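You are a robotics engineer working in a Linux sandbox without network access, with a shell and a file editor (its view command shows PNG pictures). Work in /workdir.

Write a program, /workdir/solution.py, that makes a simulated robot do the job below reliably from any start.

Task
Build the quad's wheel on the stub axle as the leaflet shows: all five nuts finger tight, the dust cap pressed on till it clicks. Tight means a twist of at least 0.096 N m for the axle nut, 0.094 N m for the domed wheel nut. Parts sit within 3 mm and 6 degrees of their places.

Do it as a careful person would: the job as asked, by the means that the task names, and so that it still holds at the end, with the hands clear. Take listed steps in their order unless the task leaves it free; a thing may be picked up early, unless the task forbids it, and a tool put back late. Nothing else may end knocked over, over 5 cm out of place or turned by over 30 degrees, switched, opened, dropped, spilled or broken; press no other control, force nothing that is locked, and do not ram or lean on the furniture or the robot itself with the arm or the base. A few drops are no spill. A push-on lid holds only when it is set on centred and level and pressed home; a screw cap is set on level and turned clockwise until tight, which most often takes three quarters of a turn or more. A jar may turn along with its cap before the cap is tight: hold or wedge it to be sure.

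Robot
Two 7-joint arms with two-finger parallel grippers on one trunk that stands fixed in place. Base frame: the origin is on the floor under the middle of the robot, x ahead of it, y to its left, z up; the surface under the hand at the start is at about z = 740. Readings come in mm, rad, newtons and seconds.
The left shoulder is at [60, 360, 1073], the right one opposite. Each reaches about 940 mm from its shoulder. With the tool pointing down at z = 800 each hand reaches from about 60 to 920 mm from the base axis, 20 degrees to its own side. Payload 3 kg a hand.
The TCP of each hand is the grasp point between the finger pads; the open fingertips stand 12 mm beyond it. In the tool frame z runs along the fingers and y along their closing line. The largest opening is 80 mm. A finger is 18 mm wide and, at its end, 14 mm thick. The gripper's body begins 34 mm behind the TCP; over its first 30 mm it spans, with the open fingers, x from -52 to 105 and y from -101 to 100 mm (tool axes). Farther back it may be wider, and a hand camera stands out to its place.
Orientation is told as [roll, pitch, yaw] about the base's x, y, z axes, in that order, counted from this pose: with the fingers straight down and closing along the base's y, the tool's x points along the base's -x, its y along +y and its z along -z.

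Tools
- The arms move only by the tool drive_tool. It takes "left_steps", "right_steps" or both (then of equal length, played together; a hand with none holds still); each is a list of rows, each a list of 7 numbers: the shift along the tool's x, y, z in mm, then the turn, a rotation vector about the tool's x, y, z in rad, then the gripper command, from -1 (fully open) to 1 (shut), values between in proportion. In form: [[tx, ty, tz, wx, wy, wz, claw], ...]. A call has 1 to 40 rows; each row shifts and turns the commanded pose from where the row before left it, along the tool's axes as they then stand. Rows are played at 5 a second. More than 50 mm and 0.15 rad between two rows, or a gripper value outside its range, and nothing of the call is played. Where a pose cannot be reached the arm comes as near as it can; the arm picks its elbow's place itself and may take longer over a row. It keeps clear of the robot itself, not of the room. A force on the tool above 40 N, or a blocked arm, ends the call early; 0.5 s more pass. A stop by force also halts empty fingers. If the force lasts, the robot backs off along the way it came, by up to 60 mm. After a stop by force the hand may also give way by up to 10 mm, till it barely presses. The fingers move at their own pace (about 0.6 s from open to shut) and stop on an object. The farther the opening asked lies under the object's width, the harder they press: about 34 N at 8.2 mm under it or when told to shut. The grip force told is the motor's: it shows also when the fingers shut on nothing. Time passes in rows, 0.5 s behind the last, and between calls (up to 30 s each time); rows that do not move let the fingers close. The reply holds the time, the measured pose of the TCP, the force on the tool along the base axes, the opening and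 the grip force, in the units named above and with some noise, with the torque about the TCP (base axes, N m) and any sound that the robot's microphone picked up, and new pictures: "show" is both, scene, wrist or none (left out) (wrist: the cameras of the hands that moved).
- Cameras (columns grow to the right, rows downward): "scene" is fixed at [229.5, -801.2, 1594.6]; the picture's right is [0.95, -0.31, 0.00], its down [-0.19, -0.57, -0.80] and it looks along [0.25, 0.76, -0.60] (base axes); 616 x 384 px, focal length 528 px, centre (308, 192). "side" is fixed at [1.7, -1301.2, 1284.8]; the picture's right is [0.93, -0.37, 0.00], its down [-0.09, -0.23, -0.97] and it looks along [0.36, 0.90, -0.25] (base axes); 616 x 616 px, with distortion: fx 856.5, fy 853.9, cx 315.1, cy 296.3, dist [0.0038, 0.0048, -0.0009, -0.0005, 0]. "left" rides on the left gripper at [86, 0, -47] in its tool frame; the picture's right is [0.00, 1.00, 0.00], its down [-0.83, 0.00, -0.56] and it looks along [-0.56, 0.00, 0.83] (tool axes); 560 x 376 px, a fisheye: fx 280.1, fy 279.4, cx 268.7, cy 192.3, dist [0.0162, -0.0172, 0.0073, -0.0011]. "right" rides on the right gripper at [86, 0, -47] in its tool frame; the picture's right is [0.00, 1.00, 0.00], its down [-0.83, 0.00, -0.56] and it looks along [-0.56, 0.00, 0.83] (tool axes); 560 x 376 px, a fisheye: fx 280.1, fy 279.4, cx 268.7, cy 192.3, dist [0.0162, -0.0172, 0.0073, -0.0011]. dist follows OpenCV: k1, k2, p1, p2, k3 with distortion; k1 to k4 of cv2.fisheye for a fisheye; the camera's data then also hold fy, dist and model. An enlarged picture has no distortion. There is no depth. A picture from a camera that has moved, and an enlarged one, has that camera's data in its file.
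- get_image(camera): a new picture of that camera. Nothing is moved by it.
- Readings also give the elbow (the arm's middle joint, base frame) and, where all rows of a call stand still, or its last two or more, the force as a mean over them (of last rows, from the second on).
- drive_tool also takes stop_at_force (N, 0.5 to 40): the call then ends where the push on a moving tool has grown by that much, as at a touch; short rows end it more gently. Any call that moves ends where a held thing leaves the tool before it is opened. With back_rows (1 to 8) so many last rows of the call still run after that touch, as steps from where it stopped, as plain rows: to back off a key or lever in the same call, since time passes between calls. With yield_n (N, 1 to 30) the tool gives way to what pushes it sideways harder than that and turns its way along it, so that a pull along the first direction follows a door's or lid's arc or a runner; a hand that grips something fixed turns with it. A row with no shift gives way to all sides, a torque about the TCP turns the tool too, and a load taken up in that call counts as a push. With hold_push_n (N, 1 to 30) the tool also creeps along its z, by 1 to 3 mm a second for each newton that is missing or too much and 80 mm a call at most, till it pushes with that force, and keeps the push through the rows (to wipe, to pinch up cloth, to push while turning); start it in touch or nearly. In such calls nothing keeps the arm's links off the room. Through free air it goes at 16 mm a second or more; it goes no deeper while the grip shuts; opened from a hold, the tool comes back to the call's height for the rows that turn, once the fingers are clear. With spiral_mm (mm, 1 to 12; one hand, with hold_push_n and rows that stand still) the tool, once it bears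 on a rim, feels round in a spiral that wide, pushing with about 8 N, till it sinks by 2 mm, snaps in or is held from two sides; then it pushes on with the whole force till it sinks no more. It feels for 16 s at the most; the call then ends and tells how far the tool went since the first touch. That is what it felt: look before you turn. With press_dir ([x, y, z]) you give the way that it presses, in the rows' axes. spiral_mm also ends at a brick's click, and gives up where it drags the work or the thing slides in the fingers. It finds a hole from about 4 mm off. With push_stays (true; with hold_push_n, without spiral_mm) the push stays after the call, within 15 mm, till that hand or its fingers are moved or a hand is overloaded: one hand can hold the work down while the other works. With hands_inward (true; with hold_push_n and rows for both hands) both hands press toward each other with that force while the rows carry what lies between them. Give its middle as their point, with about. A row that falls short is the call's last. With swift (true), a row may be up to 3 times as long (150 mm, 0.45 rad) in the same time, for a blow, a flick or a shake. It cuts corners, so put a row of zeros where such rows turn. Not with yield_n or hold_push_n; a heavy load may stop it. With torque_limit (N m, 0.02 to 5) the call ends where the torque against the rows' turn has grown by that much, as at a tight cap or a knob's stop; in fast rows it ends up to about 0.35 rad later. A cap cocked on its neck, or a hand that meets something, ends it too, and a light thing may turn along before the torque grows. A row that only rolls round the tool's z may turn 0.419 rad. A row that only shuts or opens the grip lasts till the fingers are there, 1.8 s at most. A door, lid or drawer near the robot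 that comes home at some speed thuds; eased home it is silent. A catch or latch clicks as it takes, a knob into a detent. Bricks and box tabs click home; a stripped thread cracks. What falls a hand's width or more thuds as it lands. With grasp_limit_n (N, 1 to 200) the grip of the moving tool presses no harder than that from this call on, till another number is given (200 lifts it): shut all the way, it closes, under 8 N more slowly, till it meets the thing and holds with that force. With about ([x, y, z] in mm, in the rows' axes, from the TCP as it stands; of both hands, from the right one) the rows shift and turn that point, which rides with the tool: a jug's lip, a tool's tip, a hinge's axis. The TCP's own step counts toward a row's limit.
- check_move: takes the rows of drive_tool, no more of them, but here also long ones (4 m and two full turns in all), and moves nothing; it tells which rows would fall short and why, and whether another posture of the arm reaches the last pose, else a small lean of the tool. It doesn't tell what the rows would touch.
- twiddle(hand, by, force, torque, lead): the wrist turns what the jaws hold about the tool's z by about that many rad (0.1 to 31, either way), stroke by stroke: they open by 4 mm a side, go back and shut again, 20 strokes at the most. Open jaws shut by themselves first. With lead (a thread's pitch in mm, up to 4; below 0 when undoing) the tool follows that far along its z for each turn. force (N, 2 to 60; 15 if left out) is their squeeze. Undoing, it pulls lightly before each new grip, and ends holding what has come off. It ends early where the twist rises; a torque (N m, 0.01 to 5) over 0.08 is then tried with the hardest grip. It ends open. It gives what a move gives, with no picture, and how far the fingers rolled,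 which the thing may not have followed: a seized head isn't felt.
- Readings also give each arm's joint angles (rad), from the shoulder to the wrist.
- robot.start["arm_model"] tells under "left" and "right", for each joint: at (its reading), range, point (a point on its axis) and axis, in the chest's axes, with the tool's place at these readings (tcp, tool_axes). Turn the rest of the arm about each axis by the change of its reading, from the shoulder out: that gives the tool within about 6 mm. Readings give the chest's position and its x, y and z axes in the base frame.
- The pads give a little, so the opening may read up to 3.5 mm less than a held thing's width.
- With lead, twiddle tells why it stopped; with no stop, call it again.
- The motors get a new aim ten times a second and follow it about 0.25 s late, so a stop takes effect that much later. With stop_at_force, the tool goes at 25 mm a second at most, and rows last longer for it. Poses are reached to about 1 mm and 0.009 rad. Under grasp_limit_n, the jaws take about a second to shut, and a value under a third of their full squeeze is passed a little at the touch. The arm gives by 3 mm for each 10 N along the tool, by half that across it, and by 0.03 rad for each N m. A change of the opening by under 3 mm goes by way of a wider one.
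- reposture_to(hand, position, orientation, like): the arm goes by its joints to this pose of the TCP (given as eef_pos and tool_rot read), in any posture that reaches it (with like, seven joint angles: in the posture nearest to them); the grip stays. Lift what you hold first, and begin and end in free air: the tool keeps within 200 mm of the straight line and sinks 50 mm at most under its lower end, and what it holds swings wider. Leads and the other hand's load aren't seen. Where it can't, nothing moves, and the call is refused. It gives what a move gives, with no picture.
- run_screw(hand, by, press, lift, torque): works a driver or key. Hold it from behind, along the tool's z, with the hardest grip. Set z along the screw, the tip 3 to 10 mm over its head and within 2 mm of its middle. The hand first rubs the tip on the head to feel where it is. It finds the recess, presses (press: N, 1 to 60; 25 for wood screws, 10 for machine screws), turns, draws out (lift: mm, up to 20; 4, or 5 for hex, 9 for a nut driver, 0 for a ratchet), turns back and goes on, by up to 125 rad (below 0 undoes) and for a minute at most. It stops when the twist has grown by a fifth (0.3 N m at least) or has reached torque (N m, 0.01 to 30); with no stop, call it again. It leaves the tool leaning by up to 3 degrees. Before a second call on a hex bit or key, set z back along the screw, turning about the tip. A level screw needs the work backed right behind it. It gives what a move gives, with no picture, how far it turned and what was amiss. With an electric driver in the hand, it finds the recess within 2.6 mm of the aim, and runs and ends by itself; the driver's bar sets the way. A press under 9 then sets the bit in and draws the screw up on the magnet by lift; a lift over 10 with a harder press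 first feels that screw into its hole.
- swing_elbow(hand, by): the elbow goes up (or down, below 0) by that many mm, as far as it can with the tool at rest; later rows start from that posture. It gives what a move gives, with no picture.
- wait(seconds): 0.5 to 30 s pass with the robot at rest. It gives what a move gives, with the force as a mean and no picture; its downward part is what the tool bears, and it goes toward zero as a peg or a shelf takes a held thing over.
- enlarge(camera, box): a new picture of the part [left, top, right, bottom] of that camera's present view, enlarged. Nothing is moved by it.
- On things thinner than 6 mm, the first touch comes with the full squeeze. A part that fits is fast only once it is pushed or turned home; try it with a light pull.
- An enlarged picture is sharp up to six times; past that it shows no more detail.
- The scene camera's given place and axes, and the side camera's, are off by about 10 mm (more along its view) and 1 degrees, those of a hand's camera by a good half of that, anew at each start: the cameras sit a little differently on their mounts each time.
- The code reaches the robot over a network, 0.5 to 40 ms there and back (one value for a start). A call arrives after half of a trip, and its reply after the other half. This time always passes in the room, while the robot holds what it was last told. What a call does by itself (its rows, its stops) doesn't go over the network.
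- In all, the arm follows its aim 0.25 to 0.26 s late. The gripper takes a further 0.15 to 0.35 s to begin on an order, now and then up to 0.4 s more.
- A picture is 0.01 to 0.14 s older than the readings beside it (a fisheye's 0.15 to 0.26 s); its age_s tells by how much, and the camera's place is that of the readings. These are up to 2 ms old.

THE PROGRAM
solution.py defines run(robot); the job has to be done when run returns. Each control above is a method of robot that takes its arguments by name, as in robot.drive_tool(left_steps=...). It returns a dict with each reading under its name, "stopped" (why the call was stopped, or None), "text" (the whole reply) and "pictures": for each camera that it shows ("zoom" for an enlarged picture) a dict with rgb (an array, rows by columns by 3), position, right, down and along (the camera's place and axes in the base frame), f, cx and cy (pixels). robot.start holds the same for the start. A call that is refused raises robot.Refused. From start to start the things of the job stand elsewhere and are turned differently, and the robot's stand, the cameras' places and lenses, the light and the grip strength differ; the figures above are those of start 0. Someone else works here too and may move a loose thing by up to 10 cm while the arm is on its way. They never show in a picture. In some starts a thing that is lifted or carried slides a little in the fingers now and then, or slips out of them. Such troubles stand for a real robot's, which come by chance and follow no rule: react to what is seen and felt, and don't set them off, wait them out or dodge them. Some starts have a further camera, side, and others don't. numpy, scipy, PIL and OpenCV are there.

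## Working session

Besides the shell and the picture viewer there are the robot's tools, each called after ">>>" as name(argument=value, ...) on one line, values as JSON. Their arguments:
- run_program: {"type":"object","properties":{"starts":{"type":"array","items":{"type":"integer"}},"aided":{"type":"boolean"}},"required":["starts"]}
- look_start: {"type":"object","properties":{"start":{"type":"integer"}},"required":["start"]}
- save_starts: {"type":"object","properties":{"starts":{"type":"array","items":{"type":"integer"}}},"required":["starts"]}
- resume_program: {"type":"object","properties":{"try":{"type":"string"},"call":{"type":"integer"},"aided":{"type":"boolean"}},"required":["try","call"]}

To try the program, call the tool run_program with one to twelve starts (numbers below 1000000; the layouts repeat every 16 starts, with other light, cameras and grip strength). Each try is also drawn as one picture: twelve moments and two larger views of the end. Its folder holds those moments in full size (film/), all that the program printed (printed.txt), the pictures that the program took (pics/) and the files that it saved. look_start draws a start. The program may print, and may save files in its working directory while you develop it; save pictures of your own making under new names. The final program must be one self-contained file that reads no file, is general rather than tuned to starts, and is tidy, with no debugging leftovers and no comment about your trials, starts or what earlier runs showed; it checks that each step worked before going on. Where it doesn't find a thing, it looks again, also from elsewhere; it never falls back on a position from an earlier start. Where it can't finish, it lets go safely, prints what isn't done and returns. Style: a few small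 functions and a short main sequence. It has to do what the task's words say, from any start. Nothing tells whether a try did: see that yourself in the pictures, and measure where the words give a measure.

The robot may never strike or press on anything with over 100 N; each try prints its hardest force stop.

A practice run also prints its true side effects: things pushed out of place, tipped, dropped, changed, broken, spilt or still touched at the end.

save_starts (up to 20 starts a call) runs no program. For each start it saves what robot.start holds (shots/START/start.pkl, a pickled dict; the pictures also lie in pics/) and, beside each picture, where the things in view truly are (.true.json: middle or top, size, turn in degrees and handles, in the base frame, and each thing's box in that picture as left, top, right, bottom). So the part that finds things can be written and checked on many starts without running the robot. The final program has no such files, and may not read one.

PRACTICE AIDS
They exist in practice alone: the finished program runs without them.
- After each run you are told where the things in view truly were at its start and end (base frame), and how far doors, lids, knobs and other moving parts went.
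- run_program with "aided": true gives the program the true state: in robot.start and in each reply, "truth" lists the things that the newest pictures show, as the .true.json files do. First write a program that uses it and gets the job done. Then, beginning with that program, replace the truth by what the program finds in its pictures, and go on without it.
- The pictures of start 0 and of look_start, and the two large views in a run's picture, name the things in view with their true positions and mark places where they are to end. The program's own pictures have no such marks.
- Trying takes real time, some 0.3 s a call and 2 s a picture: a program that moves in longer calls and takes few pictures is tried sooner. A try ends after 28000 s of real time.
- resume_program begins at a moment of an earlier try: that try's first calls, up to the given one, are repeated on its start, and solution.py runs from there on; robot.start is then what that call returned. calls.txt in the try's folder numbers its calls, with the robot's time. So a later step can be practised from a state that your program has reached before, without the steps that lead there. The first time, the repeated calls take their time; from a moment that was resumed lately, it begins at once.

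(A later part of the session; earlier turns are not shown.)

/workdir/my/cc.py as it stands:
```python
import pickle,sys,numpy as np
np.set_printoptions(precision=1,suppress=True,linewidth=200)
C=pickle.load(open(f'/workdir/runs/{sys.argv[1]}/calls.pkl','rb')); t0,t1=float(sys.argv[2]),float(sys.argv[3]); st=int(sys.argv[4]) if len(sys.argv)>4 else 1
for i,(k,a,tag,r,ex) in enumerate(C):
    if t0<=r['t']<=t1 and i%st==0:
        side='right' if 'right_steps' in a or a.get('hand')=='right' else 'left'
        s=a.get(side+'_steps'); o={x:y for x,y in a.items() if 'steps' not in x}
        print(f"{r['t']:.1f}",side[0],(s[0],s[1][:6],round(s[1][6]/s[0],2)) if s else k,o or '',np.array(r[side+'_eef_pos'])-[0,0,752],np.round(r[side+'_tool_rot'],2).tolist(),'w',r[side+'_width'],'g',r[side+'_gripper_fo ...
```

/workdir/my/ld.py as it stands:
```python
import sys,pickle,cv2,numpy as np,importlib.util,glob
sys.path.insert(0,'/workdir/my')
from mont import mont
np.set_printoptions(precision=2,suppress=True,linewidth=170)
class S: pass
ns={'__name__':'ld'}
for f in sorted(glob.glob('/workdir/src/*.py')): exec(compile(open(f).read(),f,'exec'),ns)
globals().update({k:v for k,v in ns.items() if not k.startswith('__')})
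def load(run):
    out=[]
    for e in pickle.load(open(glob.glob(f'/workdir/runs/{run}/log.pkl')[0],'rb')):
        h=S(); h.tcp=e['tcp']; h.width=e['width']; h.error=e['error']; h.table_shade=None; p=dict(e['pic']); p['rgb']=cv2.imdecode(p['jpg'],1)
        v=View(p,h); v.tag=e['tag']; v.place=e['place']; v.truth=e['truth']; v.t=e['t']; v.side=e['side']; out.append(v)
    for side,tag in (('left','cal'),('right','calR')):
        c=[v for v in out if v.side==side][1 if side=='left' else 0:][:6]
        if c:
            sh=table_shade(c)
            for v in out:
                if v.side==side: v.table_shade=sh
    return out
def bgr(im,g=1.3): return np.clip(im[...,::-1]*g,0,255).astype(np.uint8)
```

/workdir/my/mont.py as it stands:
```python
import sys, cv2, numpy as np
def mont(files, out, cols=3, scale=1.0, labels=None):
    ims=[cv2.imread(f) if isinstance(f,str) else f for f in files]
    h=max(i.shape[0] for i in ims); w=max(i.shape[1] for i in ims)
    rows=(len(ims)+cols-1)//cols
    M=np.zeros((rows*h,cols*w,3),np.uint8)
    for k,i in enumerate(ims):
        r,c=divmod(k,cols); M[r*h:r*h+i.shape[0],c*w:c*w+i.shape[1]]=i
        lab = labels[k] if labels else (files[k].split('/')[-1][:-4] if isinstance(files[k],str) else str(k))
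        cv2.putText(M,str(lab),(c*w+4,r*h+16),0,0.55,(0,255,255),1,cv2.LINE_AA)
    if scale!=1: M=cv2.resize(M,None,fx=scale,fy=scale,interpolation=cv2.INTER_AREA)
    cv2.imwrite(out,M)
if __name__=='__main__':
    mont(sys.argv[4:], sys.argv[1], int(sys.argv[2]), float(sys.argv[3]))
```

```bash
cd /workdir; cut -c1-250 runs/022_start2/notes.txt | head -30; python3 my/cc.py 022_start2 383 413 | cut -c1-260; python3 my/cc.py 022_start8 124 134 | cut -c1-220; python3 - <<'E'
import sys; sys.path.insert(0,'/workdir/my')
from ld import *
V=load('022_start2')
S=[v for v in V if v.tag.startswith('wheel') or v.tag.startswith('held')]
print([(v.tag,round(v.t)) for v in S])
mont([cv2.resize(bgr(v.rgb),(380,380)) for v in S[-9:-1]],'/workdir/my/m1.png',4,1)
E
```

```text
CAL left [  2.74  -2.88  -0.13   8.67   1.43   2.22   0.94   1.79 637.86 245.08 739.76   1.57] 9 35 35.0 0.24
CAL right [ -2.07   1.7   -2.04  -8.36   2.14   0.69  -0.19  -0.75 638.61 244.96 739.76   1.57] 5 19 19.0 0.21
99 survey: missing []
132 hover brass collar left [766.43 240.44] [-0.06 -0.57  0.    0.  ] 0.96 gap 13.8 lean 0.0 [('s collar', [766.0, 240.0], 0.0, -161.0, 0)]
159 held brass collar [-0.06  0.2  -0.  ] 0.0 0.89 w 21.2 [('s collar', [638.0, 245.0], 87.0, -162.0, 0)]
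164 sink [ 0.24 -0.48 -1.4 ] [-0.1  0.5  0.7]
170 inspect brass collar [ 0.29  0.25 -0.35] 0.67 [('s collar', [638.0, 245.0], 20.0, -162.0, 0)]
178 hover wheel bearing left [507.41 245.54] [0.09 0.28 0.   0.  ] 0.95 gap 13.1 lean 0.0 [(' bearing', [508.0, 245.0], 0.0, 177.0, 0)]
195 held wheel bearing [-0.16  0.07 -0.  ] 0.0 0.79 w 30.4 [(' bearing', [638.0, 245.0], 87.0, -180.0, 0)]
198 sink [-0.69  0.23 24.1 ] [-0.1 -0.1  0.3]
216 spiral [-1.09  0.03 -9.3 ] [ 0.  -0.2  0.9] the left tool went since the first touch: [-0.8, 0.2, 0.0] | stopped in row 2 (left hand): it sank and bears again, or is held from two sides; the commanded pose is now t
216 sink [-1.09  0.03 -9.3 ] [ 0.  -0.2  0.9]
222 inspect wheel bearing [ 0.26 -0.2  -1.04] 0.73 [('s collar', [638.0, 245.0], 20.0, -162.0, 0), (' bearing', [638.0, 245.0], 28.0, -179.0, 0)]
229 hover distance tube left [461.1  354.73] [0.43 0.29 0.   0.  ] 0.93 gap 47.0 lean 0.0 [('nce tube', [461.0, 354.0], 0.0, 11.0, 0)]
242 held distance tube [-0.22  0.02  0.  ] 0.0 0.75 w 17.6 [(' bearing', [638.0, 245.0], 28.0, -179.0, 0)]
248 sink [-0.18 -0.09  0.1 ] [-0.2  0.7 -0.2]
254 inspect distance tube [ 0.32 -0.42 -0.87] 0.69 [('s collar', [638.0, 245.0], 20.0, -162.0, 0), ('nce tube', [638.0, 245.0], 38.0, 1.0, 0), (' bearing', [638.0, 245.0], 28.0, -179.0, 0)]
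264 hover domed nut left [750.62 176.64] [-0.36  0.21  0.    0.  ] 0.96 gap 21.0 lean 0.0 [('heel nut', [751.0, 177.0], 0.0, 9.0, 0)]
297 hover domed nut left [553.11 214.68] [ 0.8   0.31  0.   -0.03] 0.96 gap 6.0 lean 0.0 [('heel nut', [553.0, 214.0], 0.0, 86.0, 0)]
331 hover wheel hub left [516.84 -76.21] [-0.26  0.74  0.   -0.03] 0.82 gap 54.5 lean 0.0 [('heel hub', [517.0, -77.0], 0.0, -96.0, 0)]
344 held wheel hub [ 0.25 -0.1  -0.  ] 0.0 0.79 w 40.6 [('heel hub', [638.0, 244.0], 87.0, -63.0, 1)]
351 sink [-0.53 -0.15 -0.2 ] [-0.4  0.7 -0.4]
357 inspect wheel hub [ 0.34 -1.05 -1.09] 0.9 [('nce tube', [638.0, 245.0], 38.0, 1.0, 0), (' bearing', [638.0, 245.0], 28.0, -179.0, 0), ('heel hub', [638.0, 244.0], 28.0, -63.0, 0)]
366 hover wheel bearing left [471.57 191.37] [-0.16  0.49  0.    0.  ] 0.94 gap 23.0 lean 0.0 [(' bearing', [472.0, 191.0], 0.0, 24.0, 0)]
384 held wheel bearing [ 0.14  0.06 -0.  ] 0.0 0.74 w 30.4 [('heel hub', [638.0, 244.0], 28.0, -63.0, 0)]
386 sink [ 0.53 -0.78  8.1 ] [-0.1  0.2  0. ]
404 spiral [0.13 1.12 6.6 ] [-1.2 -0.1  6.2] the left tool went since the first touch: [-0.1, 0.7, -1.4]
404 sink [0.43 1.02 7.1 ] [-0.8 -0.1  2.7]
411 spiral [-2.17 -0.48  7.8 ] [1.1 1.4 0.9] the left tool went since the first touch: [-2.5, -1.5, 0.9] | stopped in row 2 (left hand): it sank and bears again, or is held from two sides; the commanded pose is now 
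412 sink [-1.37  0.12  8.1 ] [ 0.2 -0.2  0.7]
383.1 l (1, [-0.23, -0.47, -0.0, 0.0, 0.0, -0.0], 1.0)  [637.7 244.5 109.9] [0.0, 0.01, -0.5] w 30.4 g 23.9 F [-0.7, 0.6, -1.1] T 0.0 
384.1 l (2, [0.02, 0.55, 17.0, 0.0, -0.01, 0.01], 1.0)  [638.1 244.7  92.1] [0.0, -0.0, -0.51] w 30.4 g 23.7 F [-0.7, -0.2, -0.3] T 0.01 
385.1 l (2, [0.4, 0.21, 6.2, 0.0, 0.0, -0.0], 1.0) {'stop_at_force': 6} [638.2 245.8  86.6] [-0.0, 0.0, -0.51] w 30.3 g 23.8 F [0.9, -1.0, -0.3] T 0.01 
386.4 l (4, [-0.09, -0.76, 14.7, -0.0, -0.0, -0.0], 1.0) {'stop_at_force': 6} [638.4 244.3  81. ] [0.0, 0.0, -0.51] w 30.3 g 23.6 F [-0.1, 0.2, 0.0] T 0.01 stopped in row 4 (left hand): the force on the tool changed by as much as was asked; the commanded pose 
403.5 l (2, [0.0, 0.0, 0.0, 0.0, 0.0, 0.0], 1.0) {'hold_push_n': 6, 'spiral_mm': 3} [638.  246.2  79.5] [0.03, 0.0, -0.5] w 30.4 g 24.2 F [-1.2, -0.1, 6.2] T 0.0 the left tool went since the first touch: [-0.1, 0.7, -1.4]
404.5 l (2, [-0.45, -1.23, 7.57, 0.03, -0.0, 0.0], 1.0) {'stop_at_force': 6} [638.3 246.1  80. ] [0.02, -0.0, -0.51] w 30.4 g 24.0 F [-0.8, -0.1, 2.7] T 0.04 stopped in row 2 (left hand): the force on the tool changed by as much as was asked; the commanded pos
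411.1 l (2, [0.0, 0.0, 0.0, 0.0, 0.0, 0.0], 1.0) {'hold_push_n': 6, 'spiral_mm': 3} [635.7 244.6  80.7] [0.02, -0.01, -0.52] w 30.4 g 23.4 F [1.1, 1.4, 0.9] T 0.0 the left tool went since the first touch: [-2.5, -1.5, 0.9] | stopped in row 2 (left hand): it sa
412.2 l (3, [-1.61, 1.36, 8.83, 0.02, 0.01, -0.0], 1.0) {'stop_at_force': 6} [636.5 245.2  81. ] [0.01, -0.01, -0.52] w 30.4 g 23.7 F [0.2, -0.2, 0.7] T 0.0 stopped in row 3 (left hand): the force on the tool changed by as much as was asked; the commanded pose
413.0 l (1, [-0.17, 0.32, -28.9, -0.0, -0.0, -0.0], 1.0)  [635.3 244.8 108.9] [0.01, 0.0, -0.52] w 30.4 g 23.0 F [0.6, 0.0, -2.1] T -0.01 
124.9 l (4, [-0.23, -0.05, 13.81, 0.01, -0.0, 0.0], 0.15) {'stop_at_force': 5} [632.1 -51.6   2.8] [0.0, 0.0, 0.09] w 33.5 g 0.1 F [0.7, 0.6, -0.5] T 0.02 
125.8 l (2, [-0.02, 0.34, 0.41, 0.0, 0.0, -0.0], 0.15)  [632.  -51.5   2.8] [0.0, 0.0, 0.09] w 33.5 g 0.0 F [0.3, 0.8, -0.7] T 0.0 
126.7 l (2, [-0.1, 0.25, 0.41, 0.0, 0.0, -0.0], 0.15)  [632.2 -51.4   1.6] [0.0, 0.0, 0.09] w 33.5 g 0.0 F [-0.3, 0.2, 1.6] T 0.01 
127.6 l (2, [0.07, 0.19, -0.55, 0.0, 0.0, -0.0], 0.15)  [631.4 -50.6   1.8] [0.0, 0.0, 0.09] w 33.5 g 0.0 F [1.2, -0.7, -0.9] T 0.0 
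128.5 l (2, [-0.51, -0.5, -0.39, 0.0, 0.0, -0.0], 0.15)  [632.8 -51.    2.8] [0.0, 0.0, 0.09] w 33.5 g 0.1 F [1.1, -0.1, 0.6] T -0.02 
129.4 l (2, [0.58, -0.09, 0.41, 0.0, 0.0, -0.0], 0.15)  [632.  -51.5   2.7] [0.0, 0.0, 0.09] w 33.5 g 0.1 F [-0.3, -0.1, 0.2] T 0.03 
130.7 l (2, [0.0, 0.0, 0.0, 0.0, 0.0, 0.0], 1.0)  [632.  -51.5   1.8] [0.0, 0.0, 0.09] w 20.0 g 26.8 F [-0.8, -0.2, -0.6] T -0.04 
131.6 l (2, [0.0, 0.0, -10.0, 0.0, 0.0, 0.0], 1.0)  [631.9 -51.3  11.7] [0.0, 0.0, 0.09] w 20.0 g 26.9 F [-0.4, 0.3, 0.6] T 0.04 
133.1 l (4, [0.0, 0.0, -95.0, 0.0, 0.0, -0.0], 1.0)  [632.2 -50.4 106.5] [0.0, 0.0, 0.09] w 2.2 g 0.1 F [-0.1, 0.0, -0.1] T 0.0 heard: thud
[('held brass collar', 159), ('wheel 28', 169), ('wheel 28', 170), ('held wheel bearing', 195), ('wheel 38', 220), ('wheel 38', 222), ('held distance tube', 242), ('wheel 58', 252), ('wheel 58', 254), ('held wheel hub', 344), ('wheel 81', 355), ('wheel 81', 357), ('held wheel bearing', 384), ('held wheel bearing', 504), ('held wheel bearing', 626), ('wheel 68', 662), ('wheel 68', 664), ('held axle nut', 697)]
```

View /workdir/my/m1.png

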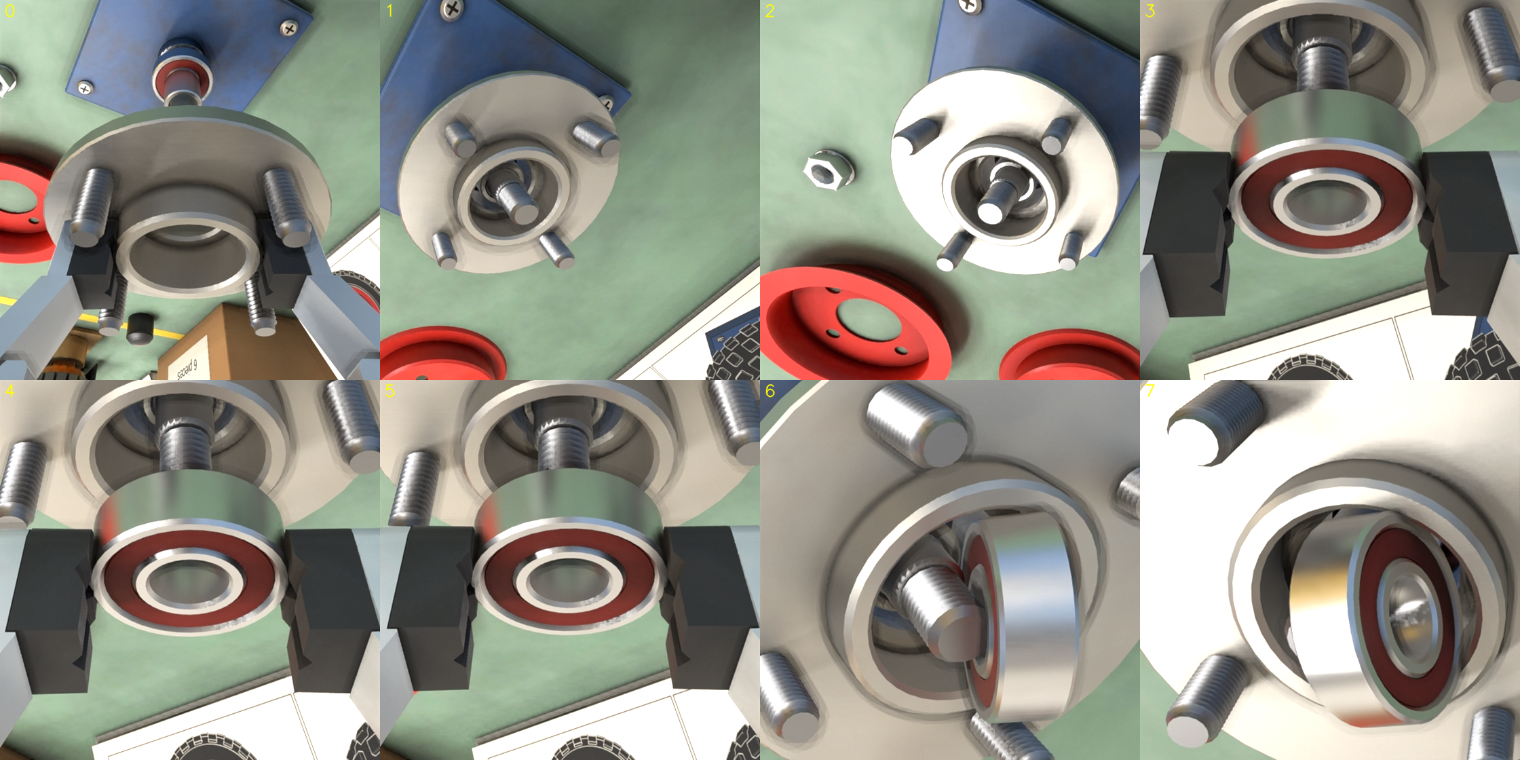

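```bash
cd /workdir; cat mk.sh; wc -l src/*.py my/dev.py; cat src/a_core.py
```

```text
cd /workdir; cat src/*.py my/dev.py $1 > solution.py; python3 -m pyflakes solution.py 2>/dev/null; python3 -c "import solution"
  210 src/a_core.py
   90 src/c_plate.py
  177 src/d_parts.py
  176 src/e_bench.py
  162 src/f_work.py
  211 src/g_build.py
   36 my/dev.py
 1062 total
"""Builds the quad's wheel on its stub axle, guided by the wrist cameras and the force readings.

Lengths are in mm, angles in rad, forces in N. Places are in the base frame.
"""
from dataclasses import dataclass, replace
from functools import lru_cache

import cv2
import numpy as np
from scipy import ndimage, signal
from scipy.optimize import least_squares
from scipy.spatial.transform import Rotation

UP = np.array([0.0, 0.0, 1.0])
DOWN = np.diag([-1.0, 1.0, -1.0])               # tool axes with the fingers straight down
TIP = 12.0                                      # the fingertips beyond the TCP
LENS = np.array([86.0, 0.0, -47.0])             # the wrist camera's place, in tool axes
LENS_AXES = np.array([[0, 1, 0], [-0.8265, 0, -0.5629], [-0.5629, 0, 0.8265]]).T
LENS_PITCH = 0.598                              # the angle between its view and the fingers


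class Trouble(Exception):
    """A step did not work."""


def rot(vector):
    return cv2.Rodrigues(np.array(vector, float))[0]


def heading(angle):
    return np.array([np.cos(angle), np.sin(angle), 0.0])


def attitude(yaw, lean=(0, 0, 0)):
    """Tool axes for a turn about the vertical and then a lean (a level rotation vector)."""
    return rot(lean) @ rot(yaw * UP) @ DOWN


def lean_to(direction, angle):
    """The lean that swings the fingertips by `angle` toward the compass `direction`."""
    return angle * np.cross(heading(direction), UP)


def nearest(angle, to, period):
    return to + (angle - to + period / 2) % period - period / 2


def apart(a, b):
    return float(np.hypot(a[0] - b[0], a[1] - b[1]))


# ---------------------------------------------------------------- pictures and hands

class View:
    """An enlarged wrist picture with the pose it was taken from."""

    def __init__(self, picture, hand):
        self.rgb, self.f = picture["rgb"], picture["f"]
        self.centre = np.array([picture["cx"], picture["cy"]])
        axes = np.array([picture["right"], picture["down"], picture["along"]]).T
        self.R = Rotation.from_matrix(axes @ LENS_AXES.T).as_matrix()
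        self.tcp, self.width, self.error = hand.tcp, hand.width, hand.error
        self.table_shade = hand.table_shade
        self.soft = cv2.GaussianBlur(self.rgb.astype(np.float32), (0, 0), 1.0)
        self.log = cv2.GaussianBlur(np.log(self.rgb.astype(np.float32) + 25), (0, 0), 0.8)

    def pose(self):
        """The lens's place and axes, corrected by the calibrated mounting error."""
        R = rot([*self.error[6:] / 1000, 0]) @ self.R
        return self.tcp + R @ (LENS + self.error[:3]), R @ LENS_AXES @ rot(self.error[3:6] / 1000)

    def project(self, points):
        place, axes = self.pose()
        seen = (points - place) @ axes
        return self.centre + self.f * seen[..., :2] / np.maximum(seen[..., 2:], 1e-3)

    def holds(self, points):
        return (abs(self.project(points) - np.array(self.rgb.shape[1::-1]) / 2) < len(self.rgb) / 2 - 3).all(-1)

    def sample(self, image, points, outside=0):
        """The values of `image` at a two-dimensional array of points in the room."""
        pixel = np.clip(self.project(points), -9, 9999).astype(np.float32)
        return cv2.remap(image, pixel[..., 0], pixel[..., 1], cv2.INTER_LINEAR, borderValue=[outside] * 4)


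class Hand:
    def __init__(self, robot, side):
        self.robot, self.side, self.sign = robot, side, 1 if side == "left" else -1
        self.shoulder = np.add(robot.start["chest position"], robot.start["arm_model"][side]["point"][0])
        self.error = np.zeros(8)                # camera shift and turn, tilt of the pose readings
        self.table_shade = None                 # the table's colour in this hand's camera
        self.home = np.array([360.0, 420.0, 1090.0] if side == "left" else [330.0, -400.0, 1090.0])
        self.claw, self.load, self.heard = -1.0, None, ""
        self.read(robot.start)

    def read(self, reply):
        self.tcp = np.array(reply[self.side + "_eef_pos"], float)
        self.R = Rotation.from_euler("xyz", reply[self.side + "_tool_rot"]).as_matrix() @ DOWN
        self.force = np.array(reply[self.side + "_ft_force"])
        self.twist = reply[self.side + "_wrist_torque"][2]      # what resists a clockwise turn, in N m
        self.width, self.joints = reply[self.side + "_width"], np.array(reply[self.side + "_joint angles"])
        self.heard += str(reply.get("heard", ""))
        swing = np.cross(-UP, self.R[:, 2])
        self.lean = swing / np.sinc(np.arccos(min(1.0, -self.R[2, 2])) / np.pi)
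        level = rot(-self.lean) @ self.R @ DOWN
        wrist = self.bearing(self.tcp) + self.sign * self.joints[6]
        self.yaw = nearest(np.arctan2(level[1, 0], level[0, 0]), wrist, 2 * np.pi)
        return reply

    def bearing(self, place):
        return np.arctan2(place[1] - self.shoulder[1], place[0] - self.shoulder[0])

    def reaches(self, tcp, yaw=None, lean=(0, 0, 0), spare=8):
        along = attitude(0, lean)[:, 2]
        flange = tcp - 207 * along - self.shoulder
        inward = (flange[:2] @ along[:2]) * along - flange * [1, 1, 0]
        stretch = np.linalg.norm(flange + 88 * inward / np.linalg.norm(inward))
        wrist = 0 if yaw is None else self.sign * (yaw - self.bearing(tcp))
        return 250 < stretch < 719 - spare and -3.4 < wrist < 1.8

    def drive(self, rows, **options):
        """Plays the rows; tells whether they were stopped."""
        for first in range(0, len(rows), 40):
            steps = [[*map(float, row), self.claw] for row in rows[first:first + 40]]
            stopped = self.read(self.robot.drive_tool(**{self.side + "_steps": steps}, **options))["stopped"]
            if self.load and abs(self.width - self.load.width) > 3:
                raise Trouble(f"the {self.load.kind.name} slipped out of the fingers")
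            if stopped:
                return True
        return False

    def move(self, tcp, yaw=None, lean=(0, 0, 0), step=40, rest=1, **options):
        """Goes straight to a pose; tells whether it was stopped."""
        start = np.r_[self.tcp, self.yaw, self.lean]
        way = np.r_[tcp, self.yaw if yaw is None else yaw, lean] - start
        count = int(max(np.linalg.norm(way[:3]) / step, (abs(way[3]) + np.linalg.norm(way[4:])) / 0.14)) + 1
        rows, R = [], self.R
        for done in range(1, count + 1):
            pose = start + way * done / count
            after = attitude(pose[3], pose[4:])
            rows.append([*R.T @ way[:3] / count, *Rotation.from_matrix(R.T @ after).as_rotvec()])
            R = after
        return self.drive(rows + [[0] * 6] * rest, **options)

    def go(self, tcp, yaw=None, lean=(0, 0, 0), step=40, rest=1):
        """A move through free air. A fast one may outrun the joints, so it is tried again more slowly."""
        for pace in (step, step / 3):
            if not self.move(tcp, yaw, lean, pace, rest):
                return
            if np.linalg.norm(self.force) > 15:
                break
        raise Trouble(f"the {self.side} arm was stopped on its way")

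    def rise(self, z, step=30):
        self.go([*self.tcp[:2], max(z, self.tcp[2])], lean=self.lean, step=step, rest=0)

    def lower(self, tcp, force, lean=(0, 0, 0), step=4):
        """Goes down to a place in short stages that keep it in line; tells whether a touch ended it."""
        yaw = self.yaw
        return any(self.move([*tcp[:2], z], yaw, lean, step, rest=0, stop_at_force=force)
                   for z in np.arange(tcp[2], self.tcp[2] - 1, 14)[::-1])

    def roll(self, yaw, **options):
        """Rolls the upright hand quickly to a yaw; tells whether it was stopped."""
        count = int(abs(self.yaw - yaw) / 0.41) + 1
        return self.drive([[0, 0, 0, 0, 0, (self.yaw - yaw) / count]] * count, **options)

    def trim(self, tcp, yaw=None, lean=(0, 0, 0), within=0.45):
        """Nudges the hand until the readings show it at the pose."""
        yaw = self.yaw if yaw is None else yaw
        for _ in range(8):
            miss = tcp - self.tcp
            if max(np.hypot(*miss[:2]), abs(miss[2])) < within and abs(yaw - self.yaw) < 0.012:
                break
            self.move(self.tcp + 0.8 * miss, yaw, lean)

    def grip(self, width):
        self.claw, self.load = float(np.clip(1 - width / 40, -1, 1)), None
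        self.drive([[0] * 6] * 2)

    def straighten(self):
        """Brings a strayed elbow back into the arm's upright plane, away from the wall."""
        if abs(self.joints[2]) > 0.3:
            like = self.joints * [0, 1, 0, 1, 0, 1, 1] - [self.sign * self.bearing(self.tcp), 0, 0, 0, 0, 0, 0]
            angles = Rotation.from_matrix(self.R @ DOWN).as_euler("xyz")
            self.read(self.robot.reposture_to(hand=self.side, position=self.tcp.tolist(),
                                              orientation=angles.tolist(), like=like.tolist()))

    def look(self, place, radius):
        """An enlarged picture of the surroundings of a place."""
        seen = ((place - self.tcp) @ self.R - LENS - self.error[:3]) @ LENS_AXES
        off = np.hypot(seen[0], seen[1])
        middle = (269, 192) + 280 * np.arctan2(off, seen[2]) * seen[:2] / max(off, 1e-6)
        half = int(np.clip(280 * np.arctan2(radius, np.linalg.norm(seen)), 45, 188))
        left, top = np.clip(middle - half, 0, (560 - 2 * half, 376 - 2 * half)).astype(int).tolist()
        reply = self.robot.enlarge(camera=self.side, box=[left, top, left + 2 * half, top + 2 * half])
        return View(reply["pictures"]["zoom"], self)

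    def camera_pose(self, place, distance, turn, tilt):
        """The pose that looks at a place, turned from the arm's bearing and leaning outward by `tilt`."""
        yaw, lean = self.bearing(place) + self.sign * turn, lean_to(self.bearing(place), tilt)
        return place - attitude(yaw, lean) @ (LENS + distance * LENS_AXES[:, 2]), yaw, lean

    def point_camera(self, place, distance, turn=0.0, tilt=0.0):
        """Goes to that pose if it is in reach; tells whether it is."""
        pose = self.camera_pose(place, distance, turn, tilt)
        if self.reaches(*pose, spare=15):
            self.go(*pose, rest=3)
        return self.reaches(*pose, spare=15)
```

```bash
cd /workdir; cat src/c_plate.py src/d_parts.py
```

```text
# ---------------------------------------------------------------- the axle's plate, and calibration on it

SCREW_TOP = 13.3                                # the plate's screw heads above the table
CALIBRATION_POSES = [                           # distance, turn from the arm's bearing, lean outward
    (220, 1.4, 0.3), (230, 0.7, -0.45), (400, 0.5, 0.2), (215, 0, 0), (380, 0, 0.25), (400, -0.5, 0.2),
    (230, -1.5, -0.3), (300, -2.2, 0.2), (220, -3.1, 0.5)]


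def level_grid(middle, half, step):
    """Points of a level square round `middle`; rows run along x."""
    offsets = np.arange(-half, half + step / 2, step)
    x, y = np.meshgrid(offsets, offsets, indexing="ij")
    return middle + np.stack([x, y, 0 * x], -1)


def find_plate(hand, table):
    """Roughly where the blue square plate is: x, y, the table's height and its turn."""
    for x, y in ((620, 250), (520, 100), (720, 100), (520, 350)):
        middle = np.array([x, y, table + 12.0])
        hand.point_camera(middle, 340, 0, -0.4)
        grid = level_grid(middle, 300, 2)
        view = hand.look(middle, 400)
        red, green, blue = np.moveaxis(view.sample(view.log, grid), -1, 0)
        mask = ndimage.binary_opening((blue > green + 0.08) & (blue > red + 0.15), iterations=2)
        blobs, count = ndimage.label(ndimage.binary_fill_holes(mask))
        for blob in range(1, count + 1):
            centre, sides, turn = cv2.minAreaRect(grid[blobs == blob][:, :2].astype(np.float32))
            if 98 < min(sides) and max(sides) < 124 and 4 * np.sum(blobs == blob) > 0.6 * np.prod(sides):
                return np.array([*centre, table, np.radians(turn)])
    raise Trouble("the axle's plate was not found")


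def plate_screws(plate):
    corners = [heading(plate[3] + np.pi / 4 + k * np.pi / 2) for k in range(4)]
    return plate[:3] + SCREW_TOP * UP + 44 * np.sqrt(2) * np.array(corners)


def screw_pixel(view, screw, turn, search):
    """Where the picture shows the cross of a screw head near `screw`, and how well it matches."""
    step = 0.2
    along, across, _ = np.moveaxis(abs(level_grid(np.zeros(3), 3, step) @ rot(turn * UP)), -1, 0)
    slots = (np.minimum(along, across) < 0.5) & (np.maximum(along, across) < 2.6)
    cross = cv2.GaussianBlur(1 - slots.astype(np.float32), (0, 0), 1.2)
    patch = view.sample(view.rgb, level_grid(screw, search + 3, step)).astype(np.float32).sum(2)
    match = cv2.matchTemplate(patch, cross, cv2.TM_CCOEFF_NORMED)
    i, j = np.add(np.unravel_index(match[1:-1, 1:-1].argmax(), match[1:-1, 1:-1].shape), 1)
    peak = np.array([i + summit(*match[i - 1:i + 2, j]), j + summit(*match[i, j - 1:j + 2])])
    return view.project(screw + [*(peak * step - search), 0]), match[i, j]


def summit(before, top, after):
    """The offset of a parabola's peak from the middle one of three samples."""
    return np.clip(0.5 * (before - after) / (before - 2 * top + after - 1e-9), -1, 1)


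def table_shade(views):
    pixels = np.log(np.vstack([view.soft[::8, ::8].reshape(-1, 3) for view in views]) + 5)
    return np.median(pixels[2 * pixels[:, 1] > pixels[:, 0] + pixels[:, 2] + 0.2], 0)


def calibrate(hand, plate, doubt):
    """Fits the camera's mounting error to the plate's screws; returns the plate's place, known to `doubt` mm."""
    views = []
    for pose in CALIBRATION_POSES:
        middle = plate[:3] + 30 * UP
        if hand.point_camera(middle, *pose):
            views.append(hand.look(middle, 95))
    start = fitted = np.r_[hand.error, plate]
    spread = np.array([6, 6, 6, 9, 9, 9, 2, 2, doubt, doubt, doubt, doubt / 100])

    def misses(guess):
        screws = plate_screws(guess[8:])
        for view in views:
            view.error = guess[:8]
        return np.concatenate([view.project(screws[k]) - pixel for view, k, pixel in seen]
                              + [0.4 * (guess - start) / spread])

    for search in (20, 8, 3):
        found = [(view, k, *screw_pixel(view, screw, fitted[11], search))
                 for view in views for k, screw in enumerate(plate_screws(fitted[8:]))]
        seen = [(view, k, pixel) for view, k, pixel, match in found if match > 0.55]
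        fitted = least_squares(misses, fitted, loss="cauchy", f_scale=search / 4, x_scale=spread).x
        close = np.sum(abs(misses(fitted)[:-len(start)]) < 1.5) / 2
    NOTES.append(f"CAL {hand.side} {fitted} {len(views)} {len(seen)} {close} {misses(fitted)[:-12].std():.2f}")  # dev
    if close < 7:
        raise Trouble(f"the {hand.side} camera could not be calibrated")
    hand.error, hand.table_shade = fitted[:8], table_shade(views)
    return fitted[8:]


# ---------------------------------------------------------------- the parts and how they look

STUD_CIRCLE = 33.0


def ring(radius, z, count=40, at=(0, 0), facing=0):
    """Edge points as rows of place, tangent and the side from which they show (zero: from all sides)."""
    angle = np.linspace(0, 2 * np.pi, count, endpoint=False)
    cos, sin, zero = np.cos(angle), np.sin(angle), 0 * angle
    return np.stack([at[0] + radius * cos, at[1] + radius * sin, zero + z, -sin, cos, zero,
                     facing * cos, facing * sin, zero], 1)


def four_rings(radius, z):
    return np.vstack([ring(radius, z, 16, STUD_CIRCLE * heading(k * np.pi / 2)) for k in range(4)])


def hexagon(across, z, facing=0):
    flats = np.repeat(ring(across / 2, z, 6, facing=facing), 7, axis=0)
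    flats[:, :3] += flats[:, 3:6] * np.tile(np.linspace(-0.24, 0.24, 7) * across, 6)[:, None]
    return flats


@dataclass(eq=False)
class Kind:
    name: str
    count: int
    radius: float
    height: float
    edges: list
    colour: tuple                               # its name, and the radius and height where it shows
    width: float                                # the opening at which the fingers meet it
    tips: float                                 # the fingertips above its underside when it is held
    period: float = 0.0                         # the turn after which it looks the same (0: round)
    inside: bool = False                        # held by spreading the fingers in its bore


COLLAR = Kind("brass collar", 1, 11, 8, [ring(11, 7.4), ring(6.4, 7.4), ring(11, 0.1, facing=1)],
              ("brass", 8.7, 8), 22, 1.5)
BEARING = Kind("wheel bearing", 2, 16, 10,
               [ring(13.45, 9.75), ring(8.9, 9.75), ring(15.9, 9.7), ring(15.8, 0.2, facing=1)],
               ("red", 11.2, 9.8), 32, 5)
TUBE = Kind("distance tube", 1, 9, 20, [ring(8.95, 19.6), ring(6.45, 19.6), ring(8.9, 0.3, facing=1)],
            ("steel", 7.7, 20), 18, 6)
HUB = Kind("wheel hub", 1, 43, 53, [ring(42.7, 35, 60), ring(16.3, 44.5), ring(20.8, 44.5), four_rings(3, 53.1)],
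           ("steel", 39, 35), 42, 36.5, np.pi / 2)
AXLE_NUT = Kind("axle nut", 1, 10.5, 10, [hexagon(17, 10), ring(5.33, 10), ring(10.45, 1.8, facing=1)],
                ("steel", 7, 10), 17, 5.5, np.pi / 3)
LOWER_RIM = Kind("lower rim half", 1, 64, 22,
                 [ring(21.45, 22.2), ring(50.8, 20.7, facing=1), four_rings(4.65, 22.2), ring(63.8, 0.2, facing=1)],
                 ("red", 43, 22), 14, 17.5, np.pi / 2, True)
TYRE = Kind("tyre", 1, 109, 58, [ring(51.7, 45.4, 80), ring(51.7, 11.4, 80, facing=-1)],
            ("black", 80, 56), 75, 33, 0, True)
UPPER_RIM = Kind("upper rim half", 1, 64, 22, [ring(64, 22, 60), ring(49.45, 22), ring(21.2, 1), four_rings(4.5, 1.5)],
                 ("red", 57, 22), 68, 6, np.pi / 2, True)
DOMED_NUT = Kind("domed nut", 4, 7.5, 28, [ring(3, 28, 24), hexagon(13, 22, 1), hexagon(13, 0, 1)],
                 ("steel", 2, 28), 13, 16, np.pi / 3)
CAP = Kind("dust cap", 1, 16, 26, [ring(15.9, 21), ring(15.9, 0.3, facing=1)],
           ("black", 13, 24), 32, 12)
KINDS = [TYRE, LOWER_RIM, UPPER_RIM, HUB, BEARING, CAP, COLLAR, AXLE_NUT, TUBE, DOMED_NUT]


def placed(edges, pose):
    """Places, tangents and facings of edge points; a pose is the underside's middle, the turn and two tilts."""
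    R = rot([pose[4], pose[5], 0]) @ rot(pose[3] * UP)
    return pose[:3] + edges[:, :3] @ R.T, edges[:, 3:6] @ R.T, edges[:, 6:] @ R.T


def showing(view, edges, pose):
    """Those edge points that face the camera and are not behind a finger."""
    places, _, facings = placed(edges, pose)
    rays = view.pose()[0] - places
    rays /= np.linalg.norm(rays, axis=1)[:, None]
    faces = (np.sum(facings * rays, 1) > 0.15) | ~facings.any(1)
    ahead = (places[:, None] + np.arange(0, 60.0)[:, None] * rays[:, None] - view.tcp) @ view.R
    x, depth, z = ahead[..., 0], abs(ahead[..., 1]) - view.width / 2, ahead[..., 2]
    finger = (abs(x) < 10) & (z < TIP + 1) & (depth > -0.5) & (depth < 15 + 0.6 * np.clip(-z - 5, 0, 20))
    return edges[faces & ~finger.any(1)]


def nearby_edges(view, places, tangents, reach):
    """For each point the strongest edge within `reach` pixels: its pixel, its normal, and whether there is one."""
    pixels = view.project(places)
    normals = (view.project(places + 0.1 * tangents) - pixels)[:, ::-1] * (1, -1)
    normals /= np.linalg.norm(normals, axis=1)[:, None] + 1e-12
    offsets = np.arange(-reach - 1, reach + 1.01, 0.5)
    line = np.clip(pixels[:, None] + offsets[:, None] * normals[:, None], -9, 9999).astype(np.float32)
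    profile = cv2.remap(view.log, line[..., 0], line[..., 1], cv2.INTER_LINEAR, borderMode=cv2.BORDER_REPLICATE)
    slope = np.linalg.norm(profile[:, 2:] - profile[:, :-2], axis=2)
    best, row = slope[:, 1:-1].argmax(1) + 1, np.arange(len(pixels))
    before, top, after = slope[row, best - 1], slope[row, best], slope[row, best + 1]
    found = (top >= np.maximum(before, after)) & (top > 0.03) & view.holds(places)
    return pixels + (offsets[best + 1] + 0.5 * summit(before, top, after))[:, None] * normals, normals, found


def edge_misses(view, kind, pose, free, reach):
    """Pixels from the part's edges to the picture's, their slopes by the `free` numbers, and the edges sought."""
    edges = showing(view, np.vstack(kind.edges), pose)
    span = max(1.5, round(reach * view.f / np.linalg.norm(pose[:3] - view.pose()[0])))
    if len(edges) < 10:
        return np.zeros(0), np.zeros((0, len(free))), 10
    pixels, normals, found = nearby_edges(view, *placed(edges, pose)[:2], span)
    now, *nudged = [np.sum((view.project(placed(edges, pose + nudge)[0]) - pixels) * normals, 1)[found] / span
                    for nudge in [0, *1e-3 * np.eye(6)[free]]]
    return now, (nudged - now).T * 1e3, len(edges)


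def fit(views, kind, pose, free=(0, 1, 3), reach=2.0):
    """Adjusts the `free` numbers of a pose to the pictures' edges; returns it with the share of edges found."""
    pose, free = np.array(pose, float), [i for i in free if i != 3 or kind.period]
    for span in (reach, reach / 2, 0.6, 0.4, 0.3):
        misses, slopes, sought = zip(*(edge_misses(view, kind, pose, free, span) for view in views))
        misses, slopes, change = np.concatenate(misses), np.vstack(slopes), np.zeros(len(free))
        for _ in range(8):
            weighted = slopes.T / (1 + (4 * (misses + slopes @ change)) ** 2)
            change = -np.linalg.solve(weighted @ slopes + 0.003 * np.eye(len(free)), weighted @ misses)
        pose[free] += change
    return pose, len(misses) / sum(sought)


def colours(view, points):
    """For each colour, at which of a two-dimensional array of points the picture shows it."""
    shade = np.log(view.sample(view.soft, points) + 5) - view.table_shade
    red, green, blue = np.moveaxis(shade, -1, 0)
    bright = shade.mean(-1)
    found = dict(table=np.linalg.norm(shade - bright[..., None], axis=-1) < 0.085, red=red - green > 0.6,
                 brass=(green - blue > 0.2) & (red - green < 0.6) & (red > green),
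                 tape=(green - blue > 0.35) & (red - green < 0.5))
    found["black"] = (bright < -0.45) & ~(found["table"] | found["red"] | found["brass"])
    found["steel"] = ~(found["red"] | found["brass"])
    return {name: where & view.holds(points) for name, where in found.items()}


def stands_on_table(view, kind, place):
    """Whether the part's colour shows at a place, with bare table round it."""
    colour, radius, z = kind.colour
    around = colours(view, place + ring(kind.radius + 10, 0)[None, :, :3])
    return (colours(view, place + ring(radius, z)[None, :, :3])[colour].mean() > 0.55
            and np.mean(around["table"] | around["tape"]) > 0.3)


def likely_places(view, kind, middle, half):
    """Places near `middle`, best first, where the picture's edges run like the part's rings; with scores."""
    rings = [e for e in kind.edges if np.ptp(np.hypot(*e[:, :2].T)) < 2 and e[0, 2] > kind.height / 2]
    step = max(0.8, kind.radius / 50)
    size = int(kind.radius / step) + 2
    x, y, _ = np.moveaxis(level_grid(np.zeros(3), size * step, step), -1, 0)
    grid, score = level_grid(middle, half + size * step, step), 0
    for edges in rings:
        flat = view.sample(view.log, grid + edges[0, 2] * UP)
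        field = np.sum((cv2.Scharr(flat, -1, 0, 1) + 1j * cv2.Scharr(flat, -1, 1, 0)) ** 2, 2) / 32 ** 2
        band = np.exp(-((np.hypot(x, y) - np.hypot(*edges[:, :2].T).mean()) / step) ** 2)
        kernel = band / band.sum() * np.exp(-2j * np.arctan2(y, x))
        score = score + signal.fftconvolve(field / (abs(field) + 0.04 ** 2), kernel, "same").real / len(rings)
    peaks = (score == ndimage.maximum_filter(score, 7)) & (score > 0.25) & (abs(grid - middle).max(2) <= half)
    order = np.argsort(-score[peaks])
    return grid[peaks][order], score[peaks][order]


def best_fit(views, kind, place, **options):
    """The best level fit near a place, over all turns of the part."""
    turns = np.arange(0, kind.period, 2.5 / min(kind.radius, STUD_CIRCLE)) if kind.period else [0]
    return max((fit(views, kind, [*place, turn, 0, 0], **options) for turn in turns), key=lambda found: found[1])


def sightings(view, kind, middle, half):
    """Poses and scores of what looks like this kind of part, standing on the table within `half` of `middle`."""
    found = []
    for place, score in zip(*likely_places(view, kind, middle, half)):
        if all(apart(place, pose) > kind.radius / 2 for pose, _ in found) and stands_on_table(view, kind, place):
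            pose, share = best_fit([view], kind, place, reach=1.5)
            found.append((pose, (score + 2 * share) / 3))
            if len(found) > 2 * kind.count + 2:
                break
    return found
```

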